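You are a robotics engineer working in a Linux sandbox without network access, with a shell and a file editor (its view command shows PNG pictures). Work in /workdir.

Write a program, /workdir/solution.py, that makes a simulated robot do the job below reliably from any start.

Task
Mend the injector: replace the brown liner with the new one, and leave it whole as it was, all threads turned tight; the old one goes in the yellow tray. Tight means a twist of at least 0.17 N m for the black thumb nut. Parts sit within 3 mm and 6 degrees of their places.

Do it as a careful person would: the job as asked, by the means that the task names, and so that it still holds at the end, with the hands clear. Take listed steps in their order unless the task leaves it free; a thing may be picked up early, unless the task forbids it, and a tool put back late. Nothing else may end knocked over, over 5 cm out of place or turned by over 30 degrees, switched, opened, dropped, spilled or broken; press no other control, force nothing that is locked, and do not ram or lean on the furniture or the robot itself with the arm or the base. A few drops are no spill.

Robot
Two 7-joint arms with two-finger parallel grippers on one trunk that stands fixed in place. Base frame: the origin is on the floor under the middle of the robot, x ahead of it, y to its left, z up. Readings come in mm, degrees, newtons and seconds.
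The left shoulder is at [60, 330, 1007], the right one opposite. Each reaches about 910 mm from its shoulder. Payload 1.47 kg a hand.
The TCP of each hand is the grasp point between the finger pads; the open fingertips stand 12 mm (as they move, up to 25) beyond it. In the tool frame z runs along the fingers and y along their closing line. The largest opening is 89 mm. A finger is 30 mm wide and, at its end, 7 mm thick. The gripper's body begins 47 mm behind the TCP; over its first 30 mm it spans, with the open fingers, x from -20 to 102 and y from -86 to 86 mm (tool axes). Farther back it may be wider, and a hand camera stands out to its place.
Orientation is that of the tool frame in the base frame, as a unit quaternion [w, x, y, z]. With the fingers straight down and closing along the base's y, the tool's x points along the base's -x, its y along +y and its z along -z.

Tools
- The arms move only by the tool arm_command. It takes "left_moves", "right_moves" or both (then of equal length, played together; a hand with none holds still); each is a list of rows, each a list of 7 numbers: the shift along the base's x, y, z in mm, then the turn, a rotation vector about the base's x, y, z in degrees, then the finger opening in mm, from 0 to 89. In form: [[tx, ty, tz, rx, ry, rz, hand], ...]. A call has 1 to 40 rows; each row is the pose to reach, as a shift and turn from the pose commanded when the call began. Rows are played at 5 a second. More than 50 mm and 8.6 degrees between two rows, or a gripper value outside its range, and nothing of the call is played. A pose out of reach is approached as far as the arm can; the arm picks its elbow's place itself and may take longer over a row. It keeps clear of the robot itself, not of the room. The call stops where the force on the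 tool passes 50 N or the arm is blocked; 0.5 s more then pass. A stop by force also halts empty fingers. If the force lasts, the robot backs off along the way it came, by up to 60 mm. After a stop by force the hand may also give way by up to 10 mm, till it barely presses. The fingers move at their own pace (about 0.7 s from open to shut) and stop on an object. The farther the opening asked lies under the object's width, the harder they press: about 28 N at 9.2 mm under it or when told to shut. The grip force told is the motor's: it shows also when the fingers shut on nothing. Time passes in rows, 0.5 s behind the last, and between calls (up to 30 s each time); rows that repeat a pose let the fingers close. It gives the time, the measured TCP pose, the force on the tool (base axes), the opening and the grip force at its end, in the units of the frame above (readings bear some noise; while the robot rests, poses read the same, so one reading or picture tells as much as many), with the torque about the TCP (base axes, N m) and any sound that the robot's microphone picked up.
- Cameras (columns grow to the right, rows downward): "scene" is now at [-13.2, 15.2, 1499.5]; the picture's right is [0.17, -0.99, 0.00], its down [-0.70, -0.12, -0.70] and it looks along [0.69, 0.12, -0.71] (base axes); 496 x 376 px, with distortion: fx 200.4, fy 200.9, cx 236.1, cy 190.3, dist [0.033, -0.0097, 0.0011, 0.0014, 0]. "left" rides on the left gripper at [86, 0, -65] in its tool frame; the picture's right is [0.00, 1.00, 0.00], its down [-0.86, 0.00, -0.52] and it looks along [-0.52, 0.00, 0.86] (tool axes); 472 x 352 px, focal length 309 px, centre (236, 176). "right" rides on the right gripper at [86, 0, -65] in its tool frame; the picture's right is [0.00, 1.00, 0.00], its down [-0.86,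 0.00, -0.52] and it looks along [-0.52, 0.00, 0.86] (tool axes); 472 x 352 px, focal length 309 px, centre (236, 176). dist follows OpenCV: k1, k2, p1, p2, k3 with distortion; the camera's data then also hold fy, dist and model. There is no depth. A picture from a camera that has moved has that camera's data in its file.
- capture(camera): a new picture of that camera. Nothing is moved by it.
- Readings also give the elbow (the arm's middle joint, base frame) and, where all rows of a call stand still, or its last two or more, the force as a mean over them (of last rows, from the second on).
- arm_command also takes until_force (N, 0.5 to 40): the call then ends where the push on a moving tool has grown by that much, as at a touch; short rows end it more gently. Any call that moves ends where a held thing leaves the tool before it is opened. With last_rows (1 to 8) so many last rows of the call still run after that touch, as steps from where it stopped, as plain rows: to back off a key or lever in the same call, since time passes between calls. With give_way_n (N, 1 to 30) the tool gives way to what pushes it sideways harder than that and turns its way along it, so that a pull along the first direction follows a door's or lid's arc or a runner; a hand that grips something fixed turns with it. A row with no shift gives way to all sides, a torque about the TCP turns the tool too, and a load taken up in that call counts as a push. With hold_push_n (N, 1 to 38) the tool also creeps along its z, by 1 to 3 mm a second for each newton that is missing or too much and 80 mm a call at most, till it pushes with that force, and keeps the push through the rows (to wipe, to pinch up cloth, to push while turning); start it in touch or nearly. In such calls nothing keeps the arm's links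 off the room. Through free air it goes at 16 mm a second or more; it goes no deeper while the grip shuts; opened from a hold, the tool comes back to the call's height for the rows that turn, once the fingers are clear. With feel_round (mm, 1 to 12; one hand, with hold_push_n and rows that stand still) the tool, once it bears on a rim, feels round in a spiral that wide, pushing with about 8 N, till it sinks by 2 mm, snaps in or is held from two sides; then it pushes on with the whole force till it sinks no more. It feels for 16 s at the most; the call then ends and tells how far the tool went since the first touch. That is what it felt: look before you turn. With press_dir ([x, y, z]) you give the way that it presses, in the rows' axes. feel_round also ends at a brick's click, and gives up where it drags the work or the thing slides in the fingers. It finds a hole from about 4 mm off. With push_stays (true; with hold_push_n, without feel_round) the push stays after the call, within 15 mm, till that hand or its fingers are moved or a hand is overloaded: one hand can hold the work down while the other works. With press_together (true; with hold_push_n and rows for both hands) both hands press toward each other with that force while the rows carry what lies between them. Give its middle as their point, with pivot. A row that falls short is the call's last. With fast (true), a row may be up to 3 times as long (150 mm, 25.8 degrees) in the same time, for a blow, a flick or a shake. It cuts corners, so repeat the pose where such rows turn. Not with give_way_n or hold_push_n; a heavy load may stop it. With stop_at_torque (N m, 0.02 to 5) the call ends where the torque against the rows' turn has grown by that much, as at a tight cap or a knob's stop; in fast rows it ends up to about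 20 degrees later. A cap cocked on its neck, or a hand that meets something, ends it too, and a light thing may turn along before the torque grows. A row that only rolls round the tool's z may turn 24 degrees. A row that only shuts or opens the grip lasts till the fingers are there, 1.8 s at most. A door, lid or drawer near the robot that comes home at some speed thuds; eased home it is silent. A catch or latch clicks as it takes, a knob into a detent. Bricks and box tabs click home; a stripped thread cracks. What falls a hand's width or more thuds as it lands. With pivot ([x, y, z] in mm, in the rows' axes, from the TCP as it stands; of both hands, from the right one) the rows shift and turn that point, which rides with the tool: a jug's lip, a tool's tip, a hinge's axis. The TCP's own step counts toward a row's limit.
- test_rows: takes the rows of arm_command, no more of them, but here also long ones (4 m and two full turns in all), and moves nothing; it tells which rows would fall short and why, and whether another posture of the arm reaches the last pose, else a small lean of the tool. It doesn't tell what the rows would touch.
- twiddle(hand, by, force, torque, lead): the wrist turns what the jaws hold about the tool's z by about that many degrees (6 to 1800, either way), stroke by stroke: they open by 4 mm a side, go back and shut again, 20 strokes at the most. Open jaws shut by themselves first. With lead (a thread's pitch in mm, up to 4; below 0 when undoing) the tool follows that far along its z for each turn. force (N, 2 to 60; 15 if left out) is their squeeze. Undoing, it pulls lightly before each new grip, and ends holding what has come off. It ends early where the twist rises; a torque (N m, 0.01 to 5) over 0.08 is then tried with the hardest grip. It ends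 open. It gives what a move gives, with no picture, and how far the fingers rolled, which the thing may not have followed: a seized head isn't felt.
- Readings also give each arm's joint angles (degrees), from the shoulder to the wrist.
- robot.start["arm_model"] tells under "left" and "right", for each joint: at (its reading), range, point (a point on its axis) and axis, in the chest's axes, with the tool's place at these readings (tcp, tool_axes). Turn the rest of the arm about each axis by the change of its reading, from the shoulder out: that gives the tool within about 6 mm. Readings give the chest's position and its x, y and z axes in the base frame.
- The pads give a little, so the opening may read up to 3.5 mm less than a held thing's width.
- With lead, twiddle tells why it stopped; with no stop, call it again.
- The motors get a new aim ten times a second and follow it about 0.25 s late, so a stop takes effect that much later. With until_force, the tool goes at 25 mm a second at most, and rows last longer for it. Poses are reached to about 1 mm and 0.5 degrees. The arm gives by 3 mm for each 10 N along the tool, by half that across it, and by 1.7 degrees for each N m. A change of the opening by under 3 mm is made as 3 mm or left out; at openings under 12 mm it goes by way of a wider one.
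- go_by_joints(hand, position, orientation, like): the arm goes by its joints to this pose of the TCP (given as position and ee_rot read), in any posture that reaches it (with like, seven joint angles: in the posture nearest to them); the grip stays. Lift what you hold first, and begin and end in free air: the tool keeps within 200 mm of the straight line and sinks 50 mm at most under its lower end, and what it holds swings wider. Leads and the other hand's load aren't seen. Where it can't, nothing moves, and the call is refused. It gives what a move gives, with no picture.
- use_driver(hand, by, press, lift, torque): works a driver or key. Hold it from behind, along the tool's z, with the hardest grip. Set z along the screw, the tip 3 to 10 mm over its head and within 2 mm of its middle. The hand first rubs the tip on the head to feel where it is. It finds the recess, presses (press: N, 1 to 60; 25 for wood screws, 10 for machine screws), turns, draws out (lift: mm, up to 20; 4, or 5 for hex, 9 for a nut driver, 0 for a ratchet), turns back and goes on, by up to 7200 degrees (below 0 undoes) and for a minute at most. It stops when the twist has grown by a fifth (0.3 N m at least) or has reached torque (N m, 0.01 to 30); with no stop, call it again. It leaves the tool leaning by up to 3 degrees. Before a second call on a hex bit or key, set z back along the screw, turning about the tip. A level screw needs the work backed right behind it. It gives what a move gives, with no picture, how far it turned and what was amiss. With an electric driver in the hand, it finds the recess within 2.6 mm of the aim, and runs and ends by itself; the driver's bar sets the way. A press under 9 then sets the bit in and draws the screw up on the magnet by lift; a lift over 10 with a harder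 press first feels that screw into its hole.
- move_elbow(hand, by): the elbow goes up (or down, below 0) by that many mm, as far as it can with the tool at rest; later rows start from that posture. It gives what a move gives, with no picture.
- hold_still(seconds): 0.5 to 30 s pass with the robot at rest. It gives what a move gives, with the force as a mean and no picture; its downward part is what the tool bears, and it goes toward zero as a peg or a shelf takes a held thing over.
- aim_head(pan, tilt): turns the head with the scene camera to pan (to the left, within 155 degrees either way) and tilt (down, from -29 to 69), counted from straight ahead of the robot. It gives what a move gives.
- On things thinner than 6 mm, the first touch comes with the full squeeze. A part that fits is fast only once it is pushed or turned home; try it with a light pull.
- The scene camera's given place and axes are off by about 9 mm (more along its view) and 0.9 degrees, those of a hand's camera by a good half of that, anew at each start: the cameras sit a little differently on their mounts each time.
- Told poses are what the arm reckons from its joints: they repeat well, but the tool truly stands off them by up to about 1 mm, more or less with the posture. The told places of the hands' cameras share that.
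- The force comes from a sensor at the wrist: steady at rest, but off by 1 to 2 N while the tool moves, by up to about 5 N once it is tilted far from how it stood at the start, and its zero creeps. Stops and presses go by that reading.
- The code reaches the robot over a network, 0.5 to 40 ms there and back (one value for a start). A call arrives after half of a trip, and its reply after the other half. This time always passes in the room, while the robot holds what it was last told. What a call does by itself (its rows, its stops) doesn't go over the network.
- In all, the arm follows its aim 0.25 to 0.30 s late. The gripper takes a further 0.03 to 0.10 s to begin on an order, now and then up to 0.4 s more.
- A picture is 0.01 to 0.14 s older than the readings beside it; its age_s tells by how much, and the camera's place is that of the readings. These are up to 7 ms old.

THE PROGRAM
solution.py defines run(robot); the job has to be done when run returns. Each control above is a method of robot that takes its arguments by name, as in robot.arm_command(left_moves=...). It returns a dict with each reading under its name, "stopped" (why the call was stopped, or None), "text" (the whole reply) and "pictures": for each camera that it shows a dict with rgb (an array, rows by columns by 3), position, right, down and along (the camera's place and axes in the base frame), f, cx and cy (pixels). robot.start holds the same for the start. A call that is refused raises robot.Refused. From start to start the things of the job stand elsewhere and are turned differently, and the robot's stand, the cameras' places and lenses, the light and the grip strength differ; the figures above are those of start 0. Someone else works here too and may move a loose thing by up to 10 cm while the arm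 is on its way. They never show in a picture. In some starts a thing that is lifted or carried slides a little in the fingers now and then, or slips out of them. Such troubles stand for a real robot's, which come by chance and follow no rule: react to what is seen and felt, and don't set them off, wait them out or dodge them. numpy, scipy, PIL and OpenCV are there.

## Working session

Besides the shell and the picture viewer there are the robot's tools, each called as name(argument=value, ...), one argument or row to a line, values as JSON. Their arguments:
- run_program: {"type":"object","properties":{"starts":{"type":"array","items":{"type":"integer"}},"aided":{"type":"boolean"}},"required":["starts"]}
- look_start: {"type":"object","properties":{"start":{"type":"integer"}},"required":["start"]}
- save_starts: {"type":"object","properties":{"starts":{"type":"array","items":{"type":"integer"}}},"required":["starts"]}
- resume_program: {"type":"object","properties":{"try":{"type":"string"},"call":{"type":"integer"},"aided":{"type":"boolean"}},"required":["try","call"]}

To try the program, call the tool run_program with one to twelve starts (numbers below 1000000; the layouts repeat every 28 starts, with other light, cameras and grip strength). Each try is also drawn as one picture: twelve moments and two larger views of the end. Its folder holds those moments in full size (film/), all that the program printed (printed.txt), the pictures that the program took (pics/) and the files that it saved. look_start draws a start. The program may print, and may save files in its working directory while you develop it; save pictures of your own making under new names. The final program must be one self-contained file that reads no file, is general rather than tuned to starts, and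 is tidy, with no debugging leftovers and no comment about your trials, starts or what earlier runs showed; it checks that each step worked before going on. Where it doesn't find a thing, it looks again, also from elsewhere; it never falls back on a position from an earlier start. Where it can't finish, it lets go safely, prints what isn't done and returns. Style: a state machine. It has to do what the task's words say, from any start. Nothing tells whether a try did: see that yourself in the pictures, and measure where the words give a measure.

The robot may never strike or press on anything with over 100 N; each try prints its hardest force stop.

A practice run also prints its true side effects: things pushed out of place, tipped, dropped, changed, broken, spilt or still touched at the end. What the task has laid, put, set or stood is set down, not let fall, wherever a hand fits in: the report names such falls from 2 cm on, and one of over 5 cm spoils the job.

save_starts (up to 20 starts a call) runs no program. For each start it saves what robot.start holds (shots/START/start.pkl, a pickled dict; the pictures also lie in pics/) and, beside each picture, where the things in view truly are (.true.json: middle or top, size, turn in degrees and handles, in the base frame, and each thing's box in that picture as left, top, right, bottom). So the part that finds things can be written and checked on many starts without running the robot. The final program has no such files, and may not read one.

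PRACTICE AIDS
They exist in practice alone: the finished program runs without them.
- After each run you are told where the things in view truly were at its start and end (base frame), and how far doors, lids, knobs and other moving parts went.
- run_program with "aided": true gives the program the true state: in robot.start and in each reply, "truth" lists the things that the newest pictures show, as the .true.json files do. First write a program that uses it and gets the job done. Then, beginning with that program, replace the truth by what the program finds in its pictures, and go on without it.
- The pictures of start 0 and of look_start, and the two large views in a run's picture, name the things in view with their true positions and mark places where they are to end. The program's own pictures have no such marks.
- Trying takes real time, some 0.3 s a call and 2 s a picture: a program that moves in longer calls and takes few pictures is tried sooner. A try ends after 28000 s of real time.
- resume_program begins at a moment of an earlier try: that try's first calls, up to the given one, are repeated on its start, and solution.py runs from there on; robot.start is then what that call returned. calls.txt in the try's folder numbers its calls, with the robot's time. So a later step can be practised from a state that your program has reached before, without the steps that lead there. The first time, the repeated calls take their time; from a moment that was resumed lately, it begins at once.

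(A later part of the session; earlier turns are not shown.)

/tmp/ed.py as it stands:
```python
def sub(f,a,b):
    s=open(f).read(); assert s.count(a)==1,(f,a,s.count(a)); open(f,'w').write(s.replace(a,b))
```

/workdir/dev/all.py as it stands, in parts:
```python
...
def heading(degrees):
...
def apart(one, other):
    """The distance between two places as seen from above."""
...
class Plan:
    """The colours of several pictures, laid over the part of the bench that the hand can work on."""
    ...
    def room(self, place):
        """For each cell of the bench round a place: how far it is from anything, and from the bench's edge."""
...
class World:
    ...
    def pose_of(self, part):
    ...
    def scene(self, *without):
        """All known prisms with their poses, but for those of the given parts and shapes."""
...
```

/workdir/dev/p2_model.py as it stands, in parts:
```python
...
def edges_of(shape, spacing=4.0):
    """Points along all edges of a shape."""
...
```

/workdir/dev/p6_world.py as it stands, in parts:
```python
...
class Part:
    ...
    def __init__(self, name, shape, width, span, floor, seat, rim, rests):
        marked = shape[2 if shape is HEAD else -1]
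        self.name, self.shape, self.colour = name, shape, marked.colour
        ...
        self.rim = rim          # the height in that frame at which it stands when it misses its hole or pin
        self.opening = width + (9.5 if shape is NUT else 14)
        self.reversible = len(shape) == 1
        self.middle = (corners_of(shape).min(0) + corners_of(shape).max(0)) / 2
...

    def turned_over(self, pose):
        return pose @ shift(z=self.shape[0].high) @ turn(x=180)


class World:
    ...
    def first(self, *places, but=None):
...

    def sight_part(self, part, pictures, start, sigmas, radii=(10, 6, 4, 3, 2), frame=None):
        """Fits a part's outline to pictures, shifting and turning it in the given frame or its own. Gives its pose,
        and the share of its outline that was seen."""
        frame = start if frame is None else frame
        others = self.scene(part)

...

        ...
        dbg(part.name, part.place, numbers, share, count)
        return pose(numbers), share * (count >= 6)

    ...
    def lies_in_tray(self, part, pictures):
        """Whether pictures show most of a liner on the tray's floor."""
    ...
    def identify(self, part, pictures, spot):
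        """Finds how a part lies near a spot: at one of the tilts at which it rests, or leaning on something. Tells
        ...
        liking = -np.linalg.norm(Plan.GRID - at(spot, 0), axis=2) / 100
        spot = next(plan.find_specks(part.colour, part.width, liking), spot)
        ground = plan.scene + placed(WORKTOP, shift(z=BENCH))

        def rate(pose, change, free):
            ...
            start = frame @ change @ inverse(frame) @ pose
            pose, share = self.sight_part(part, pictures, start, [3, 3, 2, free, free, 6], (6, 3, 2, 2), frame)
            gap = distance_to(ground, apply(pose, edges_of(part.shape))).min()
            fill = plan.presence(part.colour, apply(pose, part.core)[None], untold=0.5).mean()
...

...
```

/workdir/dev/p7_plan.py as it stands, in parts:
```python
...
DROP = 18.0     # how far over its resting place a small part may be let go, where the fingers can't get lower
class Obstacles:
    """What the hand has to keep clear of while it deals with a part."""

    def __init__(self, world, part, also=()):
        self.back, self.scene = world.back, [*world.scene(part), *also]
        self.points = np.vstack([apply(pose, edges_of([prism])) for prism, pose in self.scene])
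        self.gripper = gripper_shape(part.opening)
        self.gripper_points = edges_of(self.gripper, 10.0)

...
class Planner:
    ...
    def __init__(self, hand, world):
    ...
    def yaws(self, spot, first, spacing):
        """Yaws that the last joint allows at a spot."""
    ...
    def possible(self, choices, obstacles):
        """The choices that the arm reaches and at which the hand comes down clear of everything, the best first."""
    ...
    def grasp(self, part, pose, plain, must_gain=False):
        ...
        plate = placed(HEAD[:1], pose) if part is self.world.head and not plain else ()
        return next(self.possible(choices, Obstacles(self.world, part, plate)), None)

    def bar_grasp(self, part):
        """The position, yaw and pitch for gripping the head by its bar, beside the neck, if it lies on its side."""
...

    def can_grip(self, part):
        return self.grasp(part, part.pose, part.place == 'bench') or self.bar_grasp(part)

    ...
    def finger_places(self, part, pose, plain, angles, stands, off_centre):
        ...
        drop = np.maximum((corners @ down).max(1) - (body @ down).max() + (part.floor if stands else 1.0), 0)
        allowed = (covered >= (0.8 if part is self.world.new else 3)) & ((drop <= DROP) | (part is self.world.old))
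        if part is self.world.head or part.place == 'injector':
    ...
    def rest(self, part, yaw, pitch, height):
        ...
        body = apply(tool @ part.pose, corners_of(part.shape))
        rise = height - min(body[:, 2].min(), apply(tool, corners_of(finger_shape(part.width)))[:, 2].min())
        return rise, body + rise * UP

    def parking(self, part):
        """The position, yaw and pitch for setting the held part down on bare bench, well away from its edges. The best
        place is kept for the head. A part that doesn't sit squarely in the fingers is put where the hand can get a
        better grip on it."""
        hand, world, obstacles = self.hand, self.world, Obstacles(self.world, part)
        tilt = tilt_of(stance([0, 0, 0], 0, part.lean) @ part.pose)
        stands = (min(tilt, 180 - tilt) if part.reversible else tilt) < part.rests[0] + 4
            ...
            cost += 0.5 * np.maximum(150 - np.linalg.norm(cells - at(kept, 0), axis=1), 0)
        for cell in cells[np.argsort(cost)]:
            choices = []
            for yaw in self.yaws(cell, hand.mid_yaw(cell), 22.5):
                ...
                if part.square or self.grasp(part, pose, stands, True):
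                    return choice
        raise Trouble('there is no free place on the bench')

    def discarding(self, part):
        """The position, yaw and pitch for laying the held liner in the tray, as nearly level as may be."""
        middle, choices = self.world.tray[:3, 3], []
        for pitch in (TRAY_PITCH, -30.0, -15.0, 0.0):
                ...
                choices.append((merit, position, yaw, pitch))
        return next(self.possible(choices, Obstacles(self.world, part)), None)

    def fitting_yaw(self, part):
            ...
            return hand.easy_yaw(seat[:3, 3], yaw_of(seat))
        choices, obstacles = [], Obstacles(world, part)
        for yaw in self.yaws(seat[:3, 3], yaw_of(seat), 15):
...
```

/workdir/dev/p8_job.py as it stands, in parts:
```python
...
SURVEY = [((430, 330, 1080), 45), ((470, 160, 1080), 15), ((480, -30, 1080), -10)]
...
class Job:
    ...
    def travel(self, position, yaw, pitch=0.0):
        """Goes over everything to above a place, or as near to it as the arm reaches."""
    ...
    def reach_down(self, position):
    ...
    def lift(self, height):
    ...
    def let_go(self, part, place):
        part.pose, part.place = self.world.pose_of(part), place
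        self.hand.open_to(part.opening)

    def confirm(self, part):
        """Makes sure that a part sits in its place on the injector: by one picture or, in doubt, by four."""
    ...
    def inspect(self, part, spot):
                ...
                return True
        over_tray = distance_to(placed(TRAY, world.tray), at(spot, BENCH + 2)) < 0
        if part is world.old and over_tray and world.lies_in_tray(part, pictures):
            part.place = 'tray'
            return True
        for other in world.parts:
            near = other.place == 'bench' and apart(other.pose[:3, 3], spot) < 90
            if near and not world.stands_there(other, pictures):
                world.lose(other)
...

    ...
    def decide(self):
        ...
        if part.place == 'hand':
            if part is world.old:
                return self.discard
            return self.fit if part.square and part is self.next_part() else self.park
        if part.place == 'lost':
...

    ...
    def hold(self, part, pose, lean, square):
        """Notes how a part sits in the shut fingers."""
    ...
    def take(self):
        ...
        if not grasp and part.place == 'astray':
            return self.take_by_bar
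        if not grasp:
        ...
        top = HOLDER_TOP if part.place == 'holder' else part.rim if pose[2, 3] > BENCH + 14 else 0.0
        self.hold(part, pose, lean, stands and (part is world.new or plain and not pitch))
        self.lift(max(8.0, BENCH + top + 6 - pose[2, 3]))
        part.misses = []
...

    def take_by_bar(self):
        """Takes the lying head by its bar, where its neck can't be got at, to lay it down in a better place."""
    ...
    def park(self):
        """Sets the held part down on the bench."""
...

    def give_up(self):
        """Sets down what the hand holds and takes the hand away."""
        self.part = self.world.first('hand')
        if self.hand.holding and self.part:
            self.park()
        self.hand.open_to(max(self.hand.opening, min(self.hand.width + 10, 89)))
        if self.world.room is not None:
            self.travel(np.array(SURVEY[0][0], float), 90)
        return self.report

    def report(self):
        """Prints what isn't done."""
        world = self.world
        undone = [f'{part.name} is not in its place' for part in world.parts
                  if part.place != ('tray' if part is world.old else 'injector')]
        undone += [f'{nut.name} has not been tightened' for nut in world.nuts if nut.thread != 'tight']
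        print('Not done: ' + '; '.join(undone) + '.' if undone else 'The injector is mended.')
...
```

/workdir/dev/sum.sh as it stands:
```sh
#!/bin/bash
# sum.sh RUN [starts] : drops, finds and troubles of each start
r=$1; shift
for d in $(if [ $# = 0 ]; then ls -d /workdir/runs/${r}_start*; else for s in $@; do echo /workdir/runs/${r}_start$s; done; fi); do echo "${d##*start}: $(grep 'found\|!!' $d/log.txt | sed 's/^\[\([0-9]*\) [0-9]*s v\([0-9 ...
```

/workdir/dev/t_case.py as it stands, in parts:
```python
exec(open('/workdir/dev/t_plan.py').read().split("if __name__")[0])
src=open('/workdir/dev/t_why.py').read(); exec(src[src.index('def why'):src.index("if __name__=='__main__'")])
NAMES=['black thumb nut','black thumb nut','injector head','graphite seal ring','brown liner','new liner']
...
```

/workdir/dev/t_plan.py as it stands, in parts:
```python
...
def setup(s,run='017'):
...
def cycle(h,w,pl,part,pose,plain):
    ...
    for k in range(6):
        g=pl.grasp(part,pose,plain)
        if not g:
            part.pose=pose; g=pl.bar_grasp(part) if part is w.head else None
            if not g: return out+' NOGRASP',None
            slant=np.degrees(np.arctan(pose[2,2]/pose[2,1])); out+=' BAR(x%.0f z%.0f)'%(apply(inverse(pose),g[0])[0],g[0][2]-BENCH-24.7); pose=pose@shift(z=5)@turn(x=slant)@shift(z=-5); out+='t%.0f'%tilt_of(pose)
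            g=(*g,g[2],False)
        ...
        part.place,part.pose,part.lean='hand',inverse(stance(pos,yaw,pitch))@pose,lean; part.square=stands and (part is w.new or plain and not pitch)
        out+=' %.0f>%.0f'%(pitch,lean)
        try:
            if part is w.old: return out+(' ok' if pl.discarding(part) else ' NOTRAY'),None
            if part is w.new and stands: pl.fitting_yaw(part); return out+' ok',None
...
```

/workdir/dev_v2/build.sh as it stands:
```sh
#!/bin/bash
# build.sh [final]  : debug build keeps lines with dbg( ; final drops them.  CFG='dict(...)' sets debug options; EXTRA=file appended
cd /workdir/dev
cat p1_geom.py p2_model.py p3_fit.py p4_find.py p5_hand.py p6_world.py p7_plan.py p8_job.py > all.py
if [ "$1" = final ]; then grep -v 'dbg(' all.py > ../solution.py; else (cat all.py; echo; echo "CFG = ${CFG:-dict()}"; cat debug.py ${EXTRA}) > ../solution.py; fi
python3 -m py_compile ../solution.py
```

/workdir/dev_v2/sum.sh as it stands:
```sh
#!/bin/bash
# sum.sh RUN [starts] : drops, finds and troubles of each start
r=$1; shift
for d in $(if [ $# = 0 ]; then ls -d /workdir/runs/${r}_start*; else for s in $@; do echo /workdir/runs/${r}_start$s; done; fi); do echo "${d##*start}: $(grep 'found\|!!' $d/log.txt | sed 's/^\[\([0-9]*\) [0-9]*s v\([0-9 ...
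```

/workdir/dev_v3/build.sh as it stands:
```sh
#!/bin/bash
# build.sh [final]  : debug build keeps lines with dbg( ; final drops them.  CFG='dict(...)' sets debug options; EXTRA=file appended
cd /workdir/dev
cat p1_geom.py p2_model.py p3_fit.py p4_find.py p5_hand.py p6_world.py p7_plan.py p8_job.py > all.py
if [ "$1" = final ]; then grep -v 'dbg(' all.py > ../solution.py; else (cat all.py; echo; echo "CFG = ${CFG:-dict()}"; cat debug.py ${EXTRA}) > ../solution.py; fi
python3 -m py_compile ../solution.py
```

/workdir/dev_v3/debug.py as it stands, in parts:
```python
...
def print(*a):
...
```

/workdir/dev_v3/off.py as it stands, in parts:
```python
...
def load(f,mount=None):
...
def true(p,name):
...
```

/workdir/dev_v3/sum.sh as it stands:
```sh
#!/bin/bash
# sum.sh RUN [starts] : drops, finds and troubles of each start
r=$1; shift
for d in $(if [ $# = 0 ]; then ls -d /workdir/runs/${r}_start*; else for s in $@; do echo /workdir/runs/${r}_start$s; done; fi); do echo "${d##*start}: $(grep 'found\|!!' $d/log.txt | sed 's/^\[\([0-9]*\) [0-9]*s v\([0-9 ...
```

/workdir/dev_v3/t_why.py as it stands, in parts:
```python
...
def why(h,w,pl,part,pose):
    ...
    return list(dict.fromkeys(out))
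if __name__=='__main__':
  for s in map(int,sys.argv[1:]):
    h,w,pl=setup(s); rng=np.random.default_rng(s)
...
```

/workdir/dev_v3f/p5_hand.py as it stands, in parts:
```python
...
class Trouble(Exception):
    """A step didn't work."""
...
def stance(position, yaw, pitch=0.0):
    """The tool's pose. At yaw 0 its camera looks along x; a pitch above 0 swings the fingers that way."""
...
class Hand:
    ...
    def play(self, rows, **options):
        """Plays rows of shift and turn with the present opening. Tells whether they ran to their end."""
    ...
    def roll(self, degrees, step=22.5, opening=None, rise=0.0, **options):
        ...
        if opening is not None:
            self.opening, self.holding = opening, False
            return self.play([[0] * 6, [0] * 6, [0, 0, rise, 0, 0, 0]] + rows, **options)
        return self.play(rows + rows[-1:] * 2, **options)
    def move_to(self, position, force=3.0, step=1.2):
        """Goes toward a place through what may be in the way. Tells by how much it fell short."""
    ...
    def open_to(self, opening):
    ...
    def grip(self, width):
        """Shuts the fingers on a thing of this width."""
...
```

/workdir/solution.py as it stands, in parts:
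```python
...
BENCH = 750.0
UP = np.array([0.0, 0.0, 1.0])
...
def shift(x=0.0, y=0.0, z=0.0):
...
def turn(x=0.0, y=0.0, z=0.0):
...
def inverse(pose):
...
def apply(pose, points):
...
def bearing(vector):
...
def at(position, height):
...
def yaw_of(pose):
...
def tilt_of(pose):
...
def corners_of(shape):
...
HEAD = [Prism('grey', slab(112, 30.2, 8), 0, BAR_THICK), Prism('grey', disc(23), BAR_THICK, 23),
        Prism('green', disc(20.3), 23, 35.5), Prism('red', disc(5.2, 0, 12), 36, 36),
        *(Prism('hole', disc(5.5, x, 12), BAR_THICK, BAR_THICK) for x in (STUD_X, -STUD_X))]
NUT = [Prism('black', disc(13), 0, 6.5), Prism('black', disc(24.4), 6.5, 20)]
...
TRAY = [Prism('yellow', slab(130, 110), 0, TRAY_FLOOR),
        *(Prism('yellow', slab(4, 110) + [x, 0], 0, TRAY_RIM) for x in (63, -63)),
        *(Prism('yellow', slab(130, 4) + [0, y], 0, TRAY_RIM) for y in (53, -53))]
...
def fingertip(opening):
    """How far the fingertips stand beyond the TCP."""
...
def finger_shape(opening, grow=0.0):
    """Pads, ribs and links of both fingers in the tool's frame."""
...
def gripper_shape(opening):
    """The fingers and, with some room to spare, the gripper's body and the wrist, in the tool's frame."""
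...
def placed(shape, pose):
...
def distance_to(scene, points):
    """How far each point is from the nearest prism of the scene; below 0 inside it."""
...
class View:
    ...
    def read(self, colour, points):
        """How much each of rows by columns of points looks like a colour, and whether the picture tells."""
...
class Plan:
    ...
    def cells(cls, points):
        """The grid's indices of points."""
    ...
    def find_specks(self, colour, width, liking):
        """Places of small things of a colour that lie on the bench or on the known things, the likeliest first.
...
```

```bash
cd /workdir/dev; python3 - <<'E'
exec(open('/tmp/ed.py').read())
f='p6_world.py'
sub(f,"""        self.opening = width + (9.5 if shape is NUT else 14)
""","""        self.thick = shape[0 if shape is HEAD else -1].high      # its measure where it is gripped along its axis
        self.opening = width + (9.5 if shape is NUT else 14)
""")
sub(f,"""    def turned_over(self, pose):
        return pose @ shift(z=self.shape[0].high) @ turn(x=180)
""","""    def opening_for(self, width):
        return max(self.opening, width + 9)

    def turned_over(self, pose):
        return pose @ shift(z=self.thick) @ turn(x=180)

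    def on_edge(self):
        \"\"\"Its pose, where it is round turned about its axis so that its x is level, as a lying head's bar is.\"\"\"
        pose = self.pose
        if self.shape is HEAD:
            return pose
        return shift(*pose[:3, 3]) @ turn(z=bearing(pose[:3, 2]) + 90) @ turn(x=tilt_of(pose))
""")
sub(f,"""    def sight_part(self, part, pictures, start, sigmas, radii=(10, 6, 4, 3, 2), frame=None):
        \"\"\"Fits a part's outline to pictures, shifting and turning it in the given frame or its own. Gives its pose,
        and the share of its outline that was seen.\"\"\"
""","""    def sight_part(self, part, pictures, start, sigmas, radii=(10, 6, 4, 3, 2), frame=None, least=6):
        \"\"\"Fits a part's outline to pictures, shifting and turning it in the given frame or its own. Gives its pose,
        and the share of its outline that was seen, if that makes so many points at least.\"\"\"
""")
sub(f,"share * (count >= 6)","share * (count >= least)")
sub(f,"""        spot = next(plan.find_specks(part.colour, part.width, liking), spot)
""","""        spot = next(plan.find_specks(part.colour, part.width, np.where(liking > -0.6, liking, -np.inf)), spot)
""")
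sub(f,"""            pose, share = self.sight_part(part, pictures, start, [3, 3, 2, free, free, 6], (6, 3, 2, 2), frame)
""","""            sigmas = [3, 3, 2, free, free, 6]
            pose, share = self.sight_part(part, pictures, start, sigmas, (6, 3, 2, 2), frame, 3 * part.width)
""")
f='p5_hand.py'
sub(f,"self.opening, self.holding = opening, False\n            self.play([[0] * 6] * 2)","self.opening, self.holding = min(opening, 89.0), False\n            self.play([[0] * 6] * 2)")
f='p7_plan.py'
sub(f,"""    def __init__(self, world, part, also=()):
""","""    def __init__(self, world, part, width, also=()):
""")
sub(f,"gripper_shape(part.opening)","gripper_shape(part.opening_for(width))")
sub(f,"Obstacles(self.world, part, plate)","Obstacles(self.world, part, part.width, plate)")
s=open(f).read(); a=s.index("    def bar_grasp"); b=s.index("    def can_grip")
s=s[:a]+'''    def axial_grasp(self, part):
        """The position, yaw and pitch for gripping a part that lies on its side along its axis: the head by its bar,
        beside the neck, and the others by their ends."""
        pose, choices, neck = part.on_edge(), [], ()
        if abs(pose[2, 1]) < (0.55 if part is self.world.head else 0.9):
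            return None
        places = product((0, 6, 12.5), (0.4 * part.width, 0.15 * part.width), [0.0])
        if part is self.world.head:
            places, neck = product((33, 42, 51), (4, -2, -7), (0.0, -20.0, 20.0, -40.0)), placed(HEAD[1:3], pose)
        for (x, depth, pitch), side, yaw in product(places, (1, -1), self.yaws(pose[:3, 3], yaw_of(pose), 180)):
            tips = apply(pose, [side * x, 0, part.thick / 2]) + (15 * abs(np.sin(np.radians(pitch))) - depth) * UP
            position = tips - fingertip(part.thick) * stance(tips, yaw, pitch)[:3, 2]
            choices.append((3 * depth - 1.6 * x - abs(pitch) - 0.03 * abs(yaw - self.hand.yaw), position, yaw, pitch))
        return next(self.possible(choices, Obstacles(self.world, part, part.thick, neck)), None)

'''+s[b:]
open(f,'w').write(s)
sub(f,"or self.bar_grasp(part)","or self.axial_grasp(part)")
sub(f,"""        rise = height - min(body[:, 2].min(), apply(tool, corners_of(finger_shape(part.width)))[:, 2].min())
""","""        rise = height - min(body[:, 2].min(), apply(tool, corners_of(finger_shape(self.hand.width)))[:, 2].min())
""")
sub(f,"""        place is kept for the head. A part that doesn't sit squarely in the fingers is put where the hand can get a
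        better grip on it.\"\"\"
        hand, world, obstacles = self.hand, self.world, Obstacles(self.world, part)
""","""        place is kept for the head. A part that doesn't sit squarely in the fingers is put, if may be, where the hand
        can get a better grip on it.\"\"\"
        hand, world, obstacles = self.hand, self.world, Obstacles(self.world, part, self.hand.width)
""")
sub(f,"""        for cell in cells[np.argsort(cost)]:
""","""        free = []
        for cell in cells[np.argsort(cost)]:
""")
sub(f,"""                    return choice
        raise Trouble('there is no free place on the bench')
""","""                    return choice
                free.append(choice)
        if not free:
            raise Trouble('there is no free place on the bench')
        return free[0]
""")
sub(f,"return next(self.possible(choices, Obstacles(self.world, part)), None)","return next(self.possible(choices, Obstacles(self.world, part, part.width)), None)")
sub(f,"choices, obstacles = [], Obstacles(world, part)","choices, obstacles = [], Obstacles(world, part, part.width)")
f='p8_job.py'
sub(f,"self.hand.open_to(part.opening)\n\n    def confirm","self.hand.open_to(part.opening_for(self.hand.width))\n\n    def confirm")
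sub(f,"""        over_tray = distance_to(placed(TRAY, world.tray), at(spot, BENCH + 2)) < 0
        if part is world.old and over_tray and world.lies_in_tray(part, pictures):
            part.place = 'tray'
            return True
""","""        over_tray = distance_to(placed(TRAY, world.tray), at(spot, BENCH + 2)) < 0
        if part is world.old and over_tray and world.lies_in_tray(part, pictures):
            fell = part.pose[2, 3] > BENCH + 50
            if not (fell and world.identify(part, pictures, spot) and self.planner.can_grip(part)):
                part.place = 'tray'
            return True
""")
sub(f,"""            if part is world.old:
                return self.discard
""","""            if part is world.old and part.square:
                return self.discard
""")
sub(f,"return self.take_by_bar","return self.take_along_axis")
sub(f,"""        self.hold(part, pose, lean, stands and (part is world.new or plain and not pitch))
""","""        self.hold(part, pose, lean, part is world.old or stands and (part is world.new or plain and not pitch))
""")
s=open(f).read(); a=s.index("    def take_by_bar"); b=s.index("    def park")
s=s[:a]+'''    def take_along_axis(self):
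        """Takes a lying part by its bar or its ends, where the usual grip has no room, to lay it in a better place."""
        hand, part = self.hand, self.part
        grasp = self.planner.axial_grasp(part)
        if not grasp:
            raise Trouble(f'the hand has no way to grip {part.name}')
        hand.open_to(part.opening_for(part.thick))
        self.travel(*grasp)
        self.reach_down(grasp[0])
        hand.grip(part.thick)
        pose = part.on_edge()
        slant = np.degrees(np.arctan(pose[2, 2] / pose[2, 1]))
        pose = pose @ shift(z=part.thick / 2) @ turn(x=slant) @ shift(z=-part.thick / 2)
        part.pose, part.place, part.lean, part.square = inverse(hand.pose) @ pose, 'hand', grasp[2], False
        self.lift(20)
        return self.decide

'''+s[b:]
a=s.index("    def give_up"); b=s.index("    def report")
s=s[:a]+'''    def give_up(self):
        """Sets down what the hand holds, on a free place or else right under it, and takes the hand away."""
        hand = self.hand
        self.part = self.world.first('hand')
        with suppress(Trouble, self.robot.Refused):
            if hand.holding and self.part:
                self.park()
        with suppress(Trouble):
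            if hand.holding:
                hand.move_to(at(hand.position, BENCH), 3.0, 3.0)
        hand.open_to(max(hand.opening, hand.width + 10))
        if self.world.room is not None:
            self.travel(np.array(SURVEY[0][0], float), 90)
        return self.report

'''+s[b:]
open(f,'w').write(s)
# offline tools
f='t_plan.py'
sub(f,"g=pl.bar_grasp(part) if part is w.head else None","g=pl.axial_grasp(part); axial=True; pose=part.on_edge()")
sub(f,"        g=pl.grasp(part,pose,plain)\n","        g=pl.grasp(part,pose,plain); axial=False\n")
sub(f,"pose=pose@shift(z=5)@turn(x=slant)@shift(z=-5)","pose=pose@shift(z=part.thick/2)@turn(x=slant)@shift(z=-part.thick/2)")
sub(f,"        out+=' %.0f>%.0f'%(pitch,lean)\n","        out+=' %.0f>%.0f'%(pitch,lean); h.reply=dict(h.reply,left_width=part.thick if axial else part.width)\n")
sub(f,"if part is w.old: return out","if part is w.old and not axial: return out")
E
./build.sh final && python3 /tmp/lint.py; cp ../final_v3.py ../solution.py; time python3 t_case.py 031:1:36 031:3:20 031:8:20 031:17:99 031:21:49 | grep -v "^   \[("
```

```text
unused defs []
unread attrs set()
1806 lines; >120: 0 >130: 0 max 120
triple blanks []
no doc ['__init__', '__init__', '__init__', '__init__', '__init__', '__init__', '__init__', 'rate']
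031:1:36 the new liner true [569.0, 334.0, 753.0] 90 ident True [568.46 333.62 753.36] 90 reach 496 back 780
   (array([579.33, 362.65, 775.56]), np.float64(69.4662036631523), 0.0, 0.0, False)
    0>0 30>-60 ok
031:3:20 the second thumb nut true [677.0, 261.0, 763.0] 90 ident True [676.19 260.63 762.81] 90 reach 630 back 844
   None
    BAR(x6 z3)t90 0>0 30>-60 ok
031:8:20 the second thumb nut true [651.0, 311.0, 763.0] 90 ident True [650.9  310.58 762.76] 89 reach 581 back 794
   None
    BAR(x-6 z3)t90 0>0 0>-41 0>-49 ok
031:17:99 the brown liner true [603.0, 37.0, 753.0] 90 ident True [602.95  37.14 753.6 ] 90 reach 613 back 764
   None
    BAR(x0 z-9)t90 0>0 0>-45 ok
031:21:49 the brown liner true [601.0, -71.0, 757.0] 90 ident True [601.69 -71.07 756.68] 90 reach 702 back 782
   None
    NOGRASP
real	0m59.980s
user	1m9.987s
sys	0m0.759s
```

```bash
cd /workdir/dev; python3 - <<'E'
exec(open('/tmp/ed.py').read())
sub('p7_plan.py',"allowed = (covered >= (0.8 if part is self.world.new else 3)) & ((drop <= DROP) | (part is self.world.old))","allowed = (covered >= min(3, part.width / 8)) & ((drop <= DROP) | (part is self.world.old))")
E
cat > t_roll.py <<'E'
exec(open('/workdir/dev/t_why.py').read().split("if __name__=='__main__':\n  for s")[0])
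for s in map(int,sys.argv[1:]):
    h,w,pl=setup(s,'031'); rng=np.random.default_rng(s)
    if s in(14,20,24): w.injector=shift(*(-30*heading(bearing(w.injector[:3,3]-h.shoulder))))@w.injector
    for part in w.parts[:4]:
        out,pose=cycle(h,w,pl,part,w.pose_of(part),True); part.place,part.pose='bench',pose
    for part,tilt in((w.nuts[0],90),(w.nuts[0],180),(w.nuts[0],49),(w.ring,90),(w.ring,0),(w.old,90),(w.new,90),(w.new,90),(w.head,101)):
      keep=part.place,part.pose; n=0
      while n<2:
            pose=turn(z=rng.uniform(0,360))@turn(y=tilt)@turn(z=90); c=apply(pose,corners_of(part.shape))
            pose=shift(*(w.injector[:3,3]+rng.normal(size=3)*[60,100,0]-at(c.mean(0),c[:,2].min())))@pose
            pts=apply(pose,edges_of(part.shape)); part.place,part.pose='astray' if tilt else 'bench',pose
            sc=w.scene(part)
            if distance_to(sc,pts).min()<1 or w.room[Plan.cells(pts)].min()<1: continue
            if n:
                way=pose[:3,0]*rng.choice([-1,1]); way=at(way,0)
                ks=[k for k in np.arange(0,120,1.0) if distance_to(sc,pts+k*way).min()<1.2]
                if not ks: continue
                pose=shift(*(ks[0]*way))@pose; pts=pts+ks[0]*way; part.pose=pose
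            n+=1; t0=time.time(); d=distance_to(sc,pts).min()
            out,_=cycle(h,w,pl,part,pose,not tilt); dt=time.time()-t0
            if 'ok' not in out:
                part.place,part.pose='astray',pose
                out+=' %s r%.0f d%.0f back%.0f '%(pose[:2,3].round(),apart(pose[:3,3],h.shoulder),d,w.back-pts[:,0].max())+str(Counter(r for y,p,r in why(h,w,pl,part,pose)).most_common(3))
            print(s,part.name[4:9],tilt,'touch' if n==2 else 'free ',out,'%.0fs'%dt,flush=True)
      part.place,part.pose=keep
E
export OMP_NUM_THREADS=1; (timeout 560 python3 t_roll.py 1 3 4 7 8 10 > /tmp/r0.txt 2>&1 &  timeout 560 python3 t_roll.py 12 15 17 19 21 26 > /tmp/r1.txt 2>&1; wait); cat /tmp/r0.txt /tmp/r1.txt | wc -l; cat /tmp/r0.txt /tmp/r1.txt | grep -v " ok " | cut -c1-200; cat /tmp/r0.txt /tmp/r1.txt | awk '{t=$NF+0; if(t>25) print}' | cut -c1-100
```

```text
216
1 first 49 touch  NOGRASP [568. 318.] r508 d1 back189 [('teal/finger@0', 7), ('grey/finger@0', 3), ('column/body@0', 2)] 1s
1 seal  90 touch  NOGRASP [506. 282.] r449 d1 back266 [('teal/finger@0', 37)] 1s
3 seal  90 touch  NOGRASP [564. 225.] r515 d1 back274 [('grey/finger@0', 19), ('grey/body@0', 5), ('reach', 1)] 1s
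4 seal  90 touch  NOGRASP [664.  18.] r680 d1 back56 [('teal/finger@0', 6), ('reach', 4), ('back', 2)] 1s
4 brown 90 free   NOGRASP [715. -45.] r754 d29 back12 [('reach', 58)] 0s
10 first 90 touch  NOGRASP [542. -49.] r613 d1 back161 [('teal/finger@0', 32), ('reach', 4)] 1s
10 brown 90 free   NOGRASP [770. -55.] r807 d39 back-53 [('back', 4), ('reach', 4), ('column/body@0', 1)] 0s
10 new l 90 free   NOGRASP [550. 154.] r521 d8 back166 [('teal/finger@0', 33), ('grey/body@0', 22), ('grey/finger@0', 12)] 1s
15 seal  90 touch  NOGRASP [528.  74.] r533 d1 back248 [('teal/finger@0', 11), ('column/body@0', 1)] 1s
17 first 49 touch  NOGRASP [556. -50.] r625 d1 back201 [('yellow/finger@0', 39)] 1s
17 seal  90 touch  NOGRASP [471.  95.] r473 d1 back288 [('teal/finger@0', 36)] 1s
19 first 90 touch  NOGRASP [602. 173.] r564 d0 back212 [('grey/finger@0', 13), ('column/body@0', 11), ('steel/body@0', 6)] 1s
19 seal  90 free   NOGRASP [575. 147.] r546 d1 back242 [('teal/finger@0', 10), ('grey/body@0', 10), ('grey/finger@0', 9)] 1s
19 seal  90 touch  NOGRASP [ 637. -119.] r731 d1 back179 [('reach', 6), ('yellow/finger@0', 4), ('column/body@0', 1)] 0s
21 first 49 touch  NOGRASP [519.  60.] r533 d1 back243 [('black/finger@0', 28), ('grey/body@0', 11), ('column/body@0', 4)] 1s
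21 seal  90 touch  NOGRASP [579. 117.] r562 d1 back195 [('teal/finger@0', 30), ('reach', 1)] 1s
26 seal  90 touch  NOGRASP [670. 371.] r612 d1 back106 [('white/finger@0', 29), ('column/body@0', 1)] 1s
26 new l 90 touch  NOGRASP [668. 269.] r612 d0 back52 [('teal/finger@0', 25), ('reach', 10), ('back', 1)] 1s
```

```bash
cd /workdir/dev; python3 - <<'E'
exec(open('/tmp/ed.py').read())
sub('p7_plan.py',"product((0, 6, 12.5), (0.4","product((0, 6, 11, 11 + part.width / 4), (0.4")
E
CFG="dict(drops=[(5,'fit'),(4,'discard')], random=1, options=[(0,'park'),(1,'park'),(3,'park'),(3,'fit'),(0,'fit'),(1,'fit')], rows=(2,16), cap=2000, salt=6)" ./build.sh
```

```text
(no output)
```

run_program(
  starts=[1,3,4,7,8,10,12,15,17,19,21,26],
  aided=true,
)

```text
start 1: the program ran to its end; ended at 904 s after 459 calls; force stops 0; side effects: none; picture: runs/034_start1/film.png
truly, at the start (base frame, mm): injector body middle [589.0, 226.0, 799.0], turned -63.0 degrees; new liner middle [634.0, 410.0, 793.0], turned -107.0 degrees; injector head middle [589.0, 226.0, 844.0], turned -63.0 degrees; black thumb nut middle [569.0, 266.0, 846.0], turned -63.0 degrees; black thumb nut middle [609.0, 186.0, 846.0], turned -63.0 degrees; split scrap top [609.0, -14.0, 754.0], turned -54.0 degrees; yellow tray middle [609.0, -14.0, 762.0], turned -54.0 degrees; liner holder middle [634.0, 410.0, 767.0], turned -107.0 degrees; headspace cap middle [855.0, -60.0, 821.0], turned -90.0 degrees; headspace cap middle [863.0, -112.0, 821.0], turned -90.0 degrees; headspace cap middle [855.0, -164.0, 821.0], turned -90.0 degrees; headspace vial middle [855.0, -60.0, 787.0], turned -90.0 degrees; headspace vial middle [863.0, -112.0, 787.0], turned -90.0 degrees; headspace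 vial middle [855.0, -164.0, 787.0], turned -90.0 degrees; vial cap middle [854.0, 0.0, 782.0], turned -90.0 degrees; sample vial middle [854.0, 0.0, 768.0], turned -90.0 degrees
truly, at the end (base frame, mm): injector body middle [588.0, 227.0, 799.0], turned -63.0 degrees; injector head middle [588.0, 226.0, 844.0], turned -63.0 degrees; black thumb nut middle [568.0, 267.0, 846.0], turned -33.0 degrees; black thumb nut middle [608.0, 186.0, 846.0], turned 38.0 degrees; brown liner middle [615.0, -20.0, 757.0], turned 43.0 degrees; split scrap top [609.0, -14.0, 754.0], turned -54.0 degrees; liner holder middle [633.0, 410.0, 767.0], turned -107.0 degrees
The injector is mended.

start 3: the program ran to its end; ended at 461 s after 235 calls; force stops 0; side effects: none; picture: runs/034_start3/film.png
truly, at the start (base frame, mm): injector body middle [567.0, 80.0, 799.0], turned -83.0 degrees; new liner middle [683.0, 311.0, 793.0], turned -95.0 degrees; injector head middle [567.0, 80.0, 844.0], turned -83.0 degrees; black thumb nut middle [561.0, 125.0, 846.0], turned -83.0 degrees; black thumb nut middle [572.0, 36.0, 846.0], turned -83.0 degrees; split scrap top [643.0, -135.0, 754.0], turned -94.0 degrees; liner holder middle [683.0, 311.0, 767.0], turned -95.0 degrees; yellow tray middle [643.0, -135.0, 762.0], turned -94.0 degrees
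truly, at the end (base frame, mm): injector body middle [567.0, 80.0, 799.0], turned -83.0 degrees; new liner middle [683.0, 311.0, 793.0], turned -95.0 degrees; injector head middle [567.0, 80.0, 844.0], turned -83.0 degrees; black thumb nut middle [572.0, 36.0, 846.0], turned -83.0 degrees; split scrap top [643.0, -135.0, 754.0], turned -94.0 degrees; liner holder middle [683.0, 311.0, 767.0], turned -95.0 degrees
Not done: the first thumb nut is not in its place; the brown

start 4: the program ran to its end; ended at 971 s after 496 calls; force stops 0; side effects: none; picture: runs/034_start4/film.png
truly, at the start (base frame, mm): injector body middle [606.0, 79.0, 799.0], turned -62.0 degrees; new liner middle [614.0, 277.0, 793.0], turned -95.0 degrees; injector head middle [606.0, 79.0, 844.0], turned -62.0 degrees; black thumb nut middle [585.0, 119.0, 846.0], turned -62.0 degrees; black thumb nut middle [627.0, 39.0, 846.0], turned -62.0 degrees; split scrap top [629.0, -180.0, 754.0], turned -112.0 degrees; liner holder middle [614.0, 277.0, 767.0], turned -95.0 degrees; yellow tray middle [629.0, -180.0, 762.0], turned -112.0 degrees
truly, at the end (base frame, mm): injector body middle [606.0, 80.0, 799.0], turned -63.0 degrees; injector head middle [605.0, 80.0, 844.0], turned -63.0 degrees; black thumb nut middle [585.0, 120.0, 846.0], turned 42.0 degrees; black thumb nut middle [627.0, 40.0, 846.0], turned 146.0 degrees; split scrap top [629.0, -181.0, 754.0], turned -112.0 degrees; liner holder middle [614.0, 277.0, 767.0], turned -95.0 degrees
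The injector is mended.

start 7: the program ran to its end; ended at 1023 s after 514 calls; force stops 0; side effects: none; picture: runs/034_start7/film.png
truly, at the start (base frame, mm): injector body middle [573.0, 80.0, 799.0], turned -35.0 degrees; new liner middle [618.0, 262.0, 793.0], turned -97.0 degrees; injector head middle [573.0, 80.0, 844.0], turned -35.0 degrees; black thumb nut middle [536.0, 106.0, 846.0], turned -35.0 degrees; black thumb nut middle [610.0, 54.0, 846.0], turned -35.0 degrees; split scrap top [640.0, -175.0, 754.0], turned -77.0 degrees; liner holder middle [618.0, 262.0, 767.0], turned -97.0 degrees
truly, at the end (base frame, mm): injector body middle [573.0, 80.0, 799.0], turned -35.0 degrees; injector head middle [574.0, 80.0, 844.0], turned -35.0 degrees; black thumb nut middle [537.0, 106.0, 846.0], turned 13.0 degrees; black thumb nut middle [610.0, 54.0, 846.0], turned -143.0 degrees; brown liner middle [640.0, -177.0, 757.0], turned -131.0 degrees; split scrap top [640.0, -175.0, 754.0], turned -77.0 degrees; liner holder middle [618.0, 262.0, 767.0], turned -97.0 degrees
The injector is mended.

start 8: the program ran to its end; ended at 1204 s after 604 calls; force stops 0; side effects: none; picture: runs/034_start8/film.png
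truly, at the start (base frame, mm): injector body middle [549.0, 195.0, 799.0], turned -63.0 degrees; new liner middle [640.0, 364.0, 793.0], turned -101.0 degrees; injector head middle [549.0, 195.0, 844.0], turned -63.0 degrees; black thumb nut middle [529.0, 235.0, 846.0], turned -63.0 degrees; black thumb nut middle [569.0, 154.0, 846.0], turned -63.0 degrees; split scrap top [614.0, -70.0, 754.0], turned -100.0 degrees; yellow tray middle [614.0, -70.0, 762.0], turned -100.0 degrees; liner holder middle [640.0, 364.0, 767.0], turned -101.0 degrees
truly, at the end (base frame, mm): injector body middle [548.0, 195.0, 799.0], turned -64.0 degrees; injector head middle [549.0, 194.0, 844.0], turned -63.0 degrees; black thumb nut middle [528.0, 235.0, 846.0], turned 12.0 degrees; black thumb nut middle [568.0, 154.0, 846.0], turned 176.0 degrees; brown liner middle [614.0, -65.0, 757.0], turned -6.0 degrees; split scrap top [614.0, -71.0, 754.0], turned -100.0 degrees; liner holder middle [640.0, 364.0, 767.0], turned -101.0 degrees
The injector is mended.

start 10: the program ran to its end; ended at 1474 s after 715 calls; force stops 0; side effects: none; picture: runs/034_start10/film.png
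truly, at the start (base frame, mm): injector body middle [582.0, 39.0, 799.0], turned -55.0 degrees; new liner middle [592.0, 268.0, 793.0], turned -109.0 degrees; injector head middle [582.0, 39.0, 844.0], turned -55.0 degrees; black thumb nut middle [556.0, 76.0, 846.0], turned -55.0 degrees; black thumb nut middle [608.0, 2.0, 846.0], turned -55.0 degrees; split scrap top [581.0, -136.0, 754.0], turned -98.0 degrees; liner holder middle [592.0, 268.0, 767.0], turned -109.0 degrees; injector leaflet middle [833.0, 213.0, 883.0], turned -80.0 degrees; yellow tray middle [581.0, -136.0, 762.0], turned -98.0 degrees
truly, at the end (base frame, mm): injector body middle [582.0, 39.0, 799.0], turned -56.0 degrees; injector head middle [582.0, 40.0, 844.0], turned -56.0 degrees; black thumb nut middle [556.0, 76.0, 846.0], turned 127.0 degrees; black thumb nut middle [607.0, 2.0, 846.0], turned 58.0 degrees; split scrap top [582.0, -136.0, 754.0], turned -98.0 degrees; liner holder middle [592.0, 268.0, 767.0], turned -109.0 degrees
The injector is mended.

start 12: the program ran to its end; ended at 920 s after 454 calls; force stops 0; side effects: none; picture: runs/034_start12/film.png
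truly, at the start (base frame, mm): injector body middle [516.0, 68.0, 799.0], turned -109.0 degrees; new liner middle [581.0, 250.0, 793.0], turned -89.0 degrees; injector head middle [516.0, 68.0, 844.0], turned -109.0 degrees; black thumb nut middle [531.0, 110.0, 846.0], turned -109.0 degrees; black thumb nut middle [501.0, 25.0, 846.0], turned -109.0 degrees; split scrap top [536.0, -201.0, 754.0], turned -99.0 degrees; yellow tray middle [536.0, -201.0, 762.0], turned -99.0 degrees; liner holder middle [581.0, 250.0, 767.0], turned -89.0 degrees; headspace cap middle [805.0, -210.0, 821.0], turned -90.0 degrees; vial cap middle [804.0, -93.0, 782.0], turned -90.0 degrees; vial cap middle [804.0, -151.0, 782.0], turned -90.0 degrees; vial cap middle [804.0, -50.0, 782.0], turned -90.0 degrees
truly, at the end (base frame, mm): injector body middle [516.0, 68.0, 799.0], turned -110.0 degrees; injector head middle [516.0, 67.0, 844.0], turned -110.0 degrees; black thumb nut middle [531.0, 110.0, 846.0], turned -115.0 degrees; black thumb nut middle [501.0, 25.0, 846.0], turned 79.0 degrees; brown liner middle [542.0, -205.0, 757.0], turned 57.0 degrees; split scrap top [536.0, -202.0, 754.0], turned -99.0 degrees; liner holder middle [582.0, 250.0, 767.0], turned -89.0 degrees
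The injector is mended.

start 15: the program ran to its end; ended at 457 s after 247 calls; force stops 0; side effects: none; picture: runs/034_start15/film.png
truly, at the start (base frame, mm): injector body middle [586.0, 48.0, 799.0], turned -106.0 degrees; new liner middle [559.0, 276.0, 793.0], turned -72.0 degrees; injector head middle [586.0, 48.0, 844.0], turned -106.0 degrees; black thumb nut middle [598.0, 91.0, 846.0], turned -106.0 degrees; black thumb nut middle [574.0, 4.0, 846.0], turned -106.0 degrees; split scrap top [521.0, -156.0, 754.0], turned -127.0 degrees; liner holder middle [559.0, 276.0, 767.0], turned -72.0 degrees; yellow tray middle [521.0, -156.0, 762.0], turned -127.0 degrees
truly, at the end (base frame, mm): injector body middle [586.0, 48.0, 799.0], turned -105.0 degrees; injector head middle [641.0, 170.0, 768.0], turned -16.0 degrees; black thumb nut middle [490.0, 100.0, 760.0], turned 159.0 degrees; black thumb nut middle [501.0, 160.0, 760.0], turned 171.0 degrees; brown liner middle [526.0, -159.0, 757.0], turned 43.0 degrees; split scrap top [522.0, -157.0, 754.0], turned -127.0 degrees; liner holder middle [559.0, 276.0, 767.0], turned -72.0 degrees
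Not done: the first thumb nut is not in its place; the secon

start 17: the program ran to its end; ended at 958 s after 499 calls; force stops 0; side effects: none; picture: runs/034_start17/film.png
truly, at the start (base frame, mm): injector body middle [532.0, 117.0, 799.0], turned -67.0 degrees; new liner middle [621.0, 354.0, 793.0], turned -83.0 degrees; injector head middle [532.0, 117.0, 844.0], turned -67.0 degrees; black thumb nut middle [514.0, 158.0, 846.0], turned -67.0 degrees; black thumb nut middle [550.0, 75.0, 846.0], turned -67.0 degrees; split scrap top [641.0, -84.0, 754.0], turned -68.0 degrees; yellow tray middle [641.0, -84.0, 762.0], turned -68.0 degrees; liner holder middle [621.0, 354.0, 767.0], turned -83.0 degrees
truly, at the end (base frame, mm): injector body middle [532.0, 116.0, 799.0], turned -67.0 degrees; injector head middle [532.0, 116.0, 844.0], turned -67.0 degrees; black thumb nut middle [514.0, 158.0, 846.0], turned 81.0 degrees; black thumb nut middle [550.0, 75.0, 846.0], turned 125.0 degrees; brown liner middle [645.0, -87.0, 757.0], turned -126.0 degrees; split scrap top [641.0, -84.0, 754.0], turned -68.0 degrees; liner holder middle [621.0, 354.0, 767.0], turned -83.0 degrees
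The injector is mended.

start 19: the program ran to its end; ended at 624 s after 323 calls; force stops 0; side effects: split worn was dropped, not set down; picture: runs/034_start19/film.png
truly, at the start (base frame, mm): injector body middle [575.0, 40.0, 799.0], turned -97.0 degrees; new liner middle [633.0, 271.0, 793.0], turned -96.0 degrees; injector head middle [575.0, 40.0, 844.0], turned -97.0 degrees; black thumb nut middle [581.0, 85.0, 846.0], turned -97.0 degrees; black thumb nut middle [570.0, -5.0, 846.0], turned -97.0 degrees; split scrap top [609.0, -172.0, 754.0], turned -118.0 degrees; yellow tray middle [609.0, -172.0, 762.0], turned -118.0 degrees; liner holder middle [633.0, 271.0, 767.0], turned -96.0 degrees
truly, at the end (base frame, mm): injector body middle [575.0, 41.0, 799.0], turned -97.0 degrees; graphite seal ring middle [680.0, 80.0, 754.0], turned -22.0 degrees; injector head middle [560.0, 210.0, 768.0], turned 99.0 degrees; black thumb nut middle [632.0, 161.0, 760.0], turned -176.0 degrees; black thumb nut middle [530.0, -81.0, 760.0], turned 78.0 degrees; brown liner middle [739.0, 28.0, 753.0], turned -19.0 degrees; split scrap top [609.0, -172.0, 754.0], turned -118.0 degrees; liner holder middle [633.0, 271.0, 767.0], turned -96.0 degrees
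Not done: the first thumb nut is not in its place; the secon

start 21: the program ran to its end; ended at 888 s after 462 calls; force stops 0; side effects: none; picture: runs/034_start21/film.png
truly, at the start (base frame, mm): injector body middle [544.0, 206.0, 799.0], turned -117.0 degrees; new liner middle [631.0, 357.0, 793.0], turned -87.0 degrees; injector head middle [544.0, 206.0, 844.0], turned -117.0 degrees; black thumb nut middle [564.0, 246.0, 846.0], turned -117.0 degrees; black thumb nut middle [523.0, 166.0, 846.0], turned -117.0 degrees; split scrap top [608.0, -73.0, 754.0], turned -85.0 degrees; liner holder middle [631.0, 357.0, 767.0], turned -87.0 degrees; yellow tray middle [608.0, -73.0, 762.0], turned -85.0 degrees
truly, at the end (base frame, mm): injector body middle [543.0, 206.0, 799.0], turned -117.0 degrees; injector head middle [544.0, 206.0, 844.0], turned -117.0 degrees; black thumb nut middle [564.0, 246.0, 846.0], turned -89.0 degrees; black thumb nut middle [523.0, 166.0, 846.0], turned 68.0 degrees; brown liner middle [603.0, -77.0, 757.0], turned 114.0 degrees; split scrap top [609.0, -74.0, 754.0], turned -85.0 degrees; liner holder middle [631.0, 356.0, 767.0], turned -87.0 degrees
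The injector is mended.

start 26: the program ran to its end; ended at 972 s after 502 calls; force stops 0; side effects: none; picture: runs/034_start26/film.png
truly, at the start (base frame, mm): injector body middle [636.0, 210.0, 799.0], turned -47.0 degrees; new liner middle [627.0, 372.0, 793.0], turned -99.0 degrees; injector head middle [636.0, 210.0, 844.0], turned -47.0 degrees; black thumb nut middle [606.0, 243.0, 846.0], turned -47.0 degrees; black thumb nut middle [666.0, 177.0, 846.0], turned -47.0 degrees; split scrap top [577.0, -82.0, 754.0], turned -93.0 degrees; yellow tray middle [577.0, -82.0, 762.0], turned -93.0 degrees; liner holder middle [627.0, 372.0, 767.0], turned -99.0 degrees
truly, at the end (base frame, mm): injector body middle [637.0, 209.0, 799.0], turned -48.0 degrees; injector head middle [637.0, 210.0, 844.0], turned -48.0 degrees; black thumb nut middle [607.0, 243.0, 846.0], turned 104.0 degrees; black thumb nut middle [668.0, 176.0, 846.0], turned 160.0 degrees; split scrap top [577.0, -82.0, 754.0], turned -93.0 degrees; liner holder middle [627.0, 372.0, 767.0], turned -99.0 degrees
The injector is mended.
```

```bash
cd /workdir/dev; ./sum.sh 034 | cut -c1-700; cat > t_lost.py <<'E'
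exec(open('/workdir/dev/off.py').read())
# t_lost.py run start name : where the truth saw a thing, from picture to picture
d=f'/workdir/runs/{sys.argv[1]}_start{sys.argv[2]}/'; last=None
for f in sorted(glob.glob(d+'v*.pkl')):
    p=load(f); now=sorted((tuple(np.round(np.array(t['centre'])/4).astype(int)*4),t['tilt']) for t in true(p,sys.argv[3]))
    if now and now!=last: print(f[-7:-4],[(list(map(int,c)),t) for c,t in now]); last=now
E
python3 t_lost.py 034 3 "black thumb nut" | head -20;  python3 t_lost.py 034 15 "graphite seal ring"|head; python3 t_lost.py 034 15 "new liner"|head;  python3 t_lost.py 034 19 "brown liner"|head
```

```text
1: 143v15 discard: slip|162v23 brown liner astray [732 196 752] 90 15|197v28 fit: slip|245v38 fit: slip|264v46 seal ring bench [599 124 754] 0 0|459v72 The injector is mended|
10: 145v15 discard: slip|206v29 fit: slip|260v43 fit: slip|279v51 head astray [505 114 763] 101 -50|315v59 head astray [522 161 765 ] 90 -87|324v59 park: slip|343v67 head astray [522 137 763] 101 -79|376v75 head astray [521 161 765 ] 90 -87|410v83 head bench [516 153 768 ] 0 0|445v89 fit: slip|464v97 first thumb nut astray [521 -41 760] 180 155|504v105 first thumb nut astray [456 39 762] 90 35|538v113 first thumb nut astray [457 31 761] 49 -60|571v121 first thumb nut bench [491 -21 760 ] 0 0|715v139 The injector is mended|
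12: 95v12 park: slip|114v20 second thumb nut astray [566 39 772 ] 0 -91|146v28 second thumb nut bench [619 39 760 ] 0 0|189v31 discard: slip|208v39 brown liner astray [ 389 -167 753] 90 177|243v44 fit: slip|454v79 The injector is mended|
15: 146v15 discard: slip|165v23 brown liner astray [474 -58 766] 69 -31|192v26 take: a pose is out of reach|195v26 search: a pose is out of reach|198v26 search: a pose is out of reach|201v26 search: a pose is out of reach|204v26 search: a pose is out of reach|207v26 search: a pose is out of reach|210v26 search: a pose is out of reach|213v26 search: a pose is out of reach|216v26 search: a pose is out of reach|219v26 search: a pose is out of reach|228v26 search: a pose is out of reach|232v26 search: a pose is out of reach|235v26 search: a pose is out of reach|239v26 search: a pose is out of reach|242v26 search: a pose is out of reach|245v26 search: a pose is out of reach|247v26 Not done: first
17: 144v15 discard: slip|163v23 brown liner astray [597 127 764] 87 -140|199v28 fit: slip|218v36 new liner astray [566 282 753 ] 90 43|252v44 new liner astray [522 287 753] 90 -162|389v63 fit: slip|499v79 The injector is mended|
19: 133v21 head bench [559 209 768 ] 0 0|165v23 discard: slip|184v31 brown liner astray [739 28 753] 90 -108|192v35 brown liner astray [739 28 753 ] 90 71|200v39 brown liner astray [ 872 -186 752] 90 64|251v63 brown liner astray [739 28 753] 90 -108|303v87 brown liner astray [735 16 753] 90 71|320v95 brown liner astray [739 28 753] 90 71|320v95 search: brown liner isn't where hand can get at it|323v95 Not done: first thumb nut is not in its place; second thumb nut|
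21: 123v14 park: slip|142v22 seal ring bench [667 291 754] 0 0|155v23 discard: slip|174v31 brown liner astray [595 100 753] 90 80|207v36 fit: slip|462v74 The injector is mended|
26: 139v15 discard: slip|158v23 brown liner astray [660 144 765] 90 127|191v28 fit: slip|210v36 new liner astray [614 79 753] 90 82|220v36 fit: slip|239v44 new liner astray [612 55 752] 90 -99|285v52 fit: slip|304v60 seal ring bench [729 260 754] 0 0|502v86 The injector is mended|
3: 55v11 park: slip|233v95 search: first thumb nut isn't where hand can get at it|235v95 Not done: first thumb nut is not in its place; brown liner is n|
4: 91v12 park: slip|110v20 second thumb nut bench [661 152 760 ] 0 0|156v23 discard: slip|175v31 brown liner astray [607 -85 767] 68 -91|213v36 fit: slip|232v44 new liner astray [630 193 753] 90 -55|266v52 new liner astray [522 -63 753] 90 161|496v80 The injector is mended|
7: 123v14 park: slip|142v22 seal ring astray [549 198 757] 90 98|176v30 seal ring bench [538 230 754] 0 0|189v31 discard: slip|208v39 brown liner astray [628 -25 753] 90 -97|244v44 fit: slip|263v52 new liner astray [611 100 765] 90 144|302v60 new liner astray [714 191 753] 90 -56|514v88 The injector is mended|
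8: 141v15 discard: slip|160v23 brown liner astray [577 59 752] 90 -70|195v28 fit: slip|214v36 new liner astray [585 297 761] 78 -141|248v44 new liner astray [647 64 753] 90 -115|387v66 fit: slip|406v74 second thumb nut astray [499 191 772] 180 -8|445v82 second thumb nut astray [588 65 762] 90 40|478v90 second thumb nut astray [554 65 762] 49 3|512v98 second thumb nut bench [611 90 760 ] 0 0|604v110 The injector is mended|
000 [([560, 124, 848], 0), ([572, 36, 848], 0)]
012 [([572, 36, 848], 0), ([956, 32, 764], 90)]
014 [([584, 48, 832], 0)]
015 [([472, 48, 752], 0)]
000 [([560, 276, 792], 0)]
014 [([576, 40, 804], 0)]
024 [([740, 28, 752], 90)]
```

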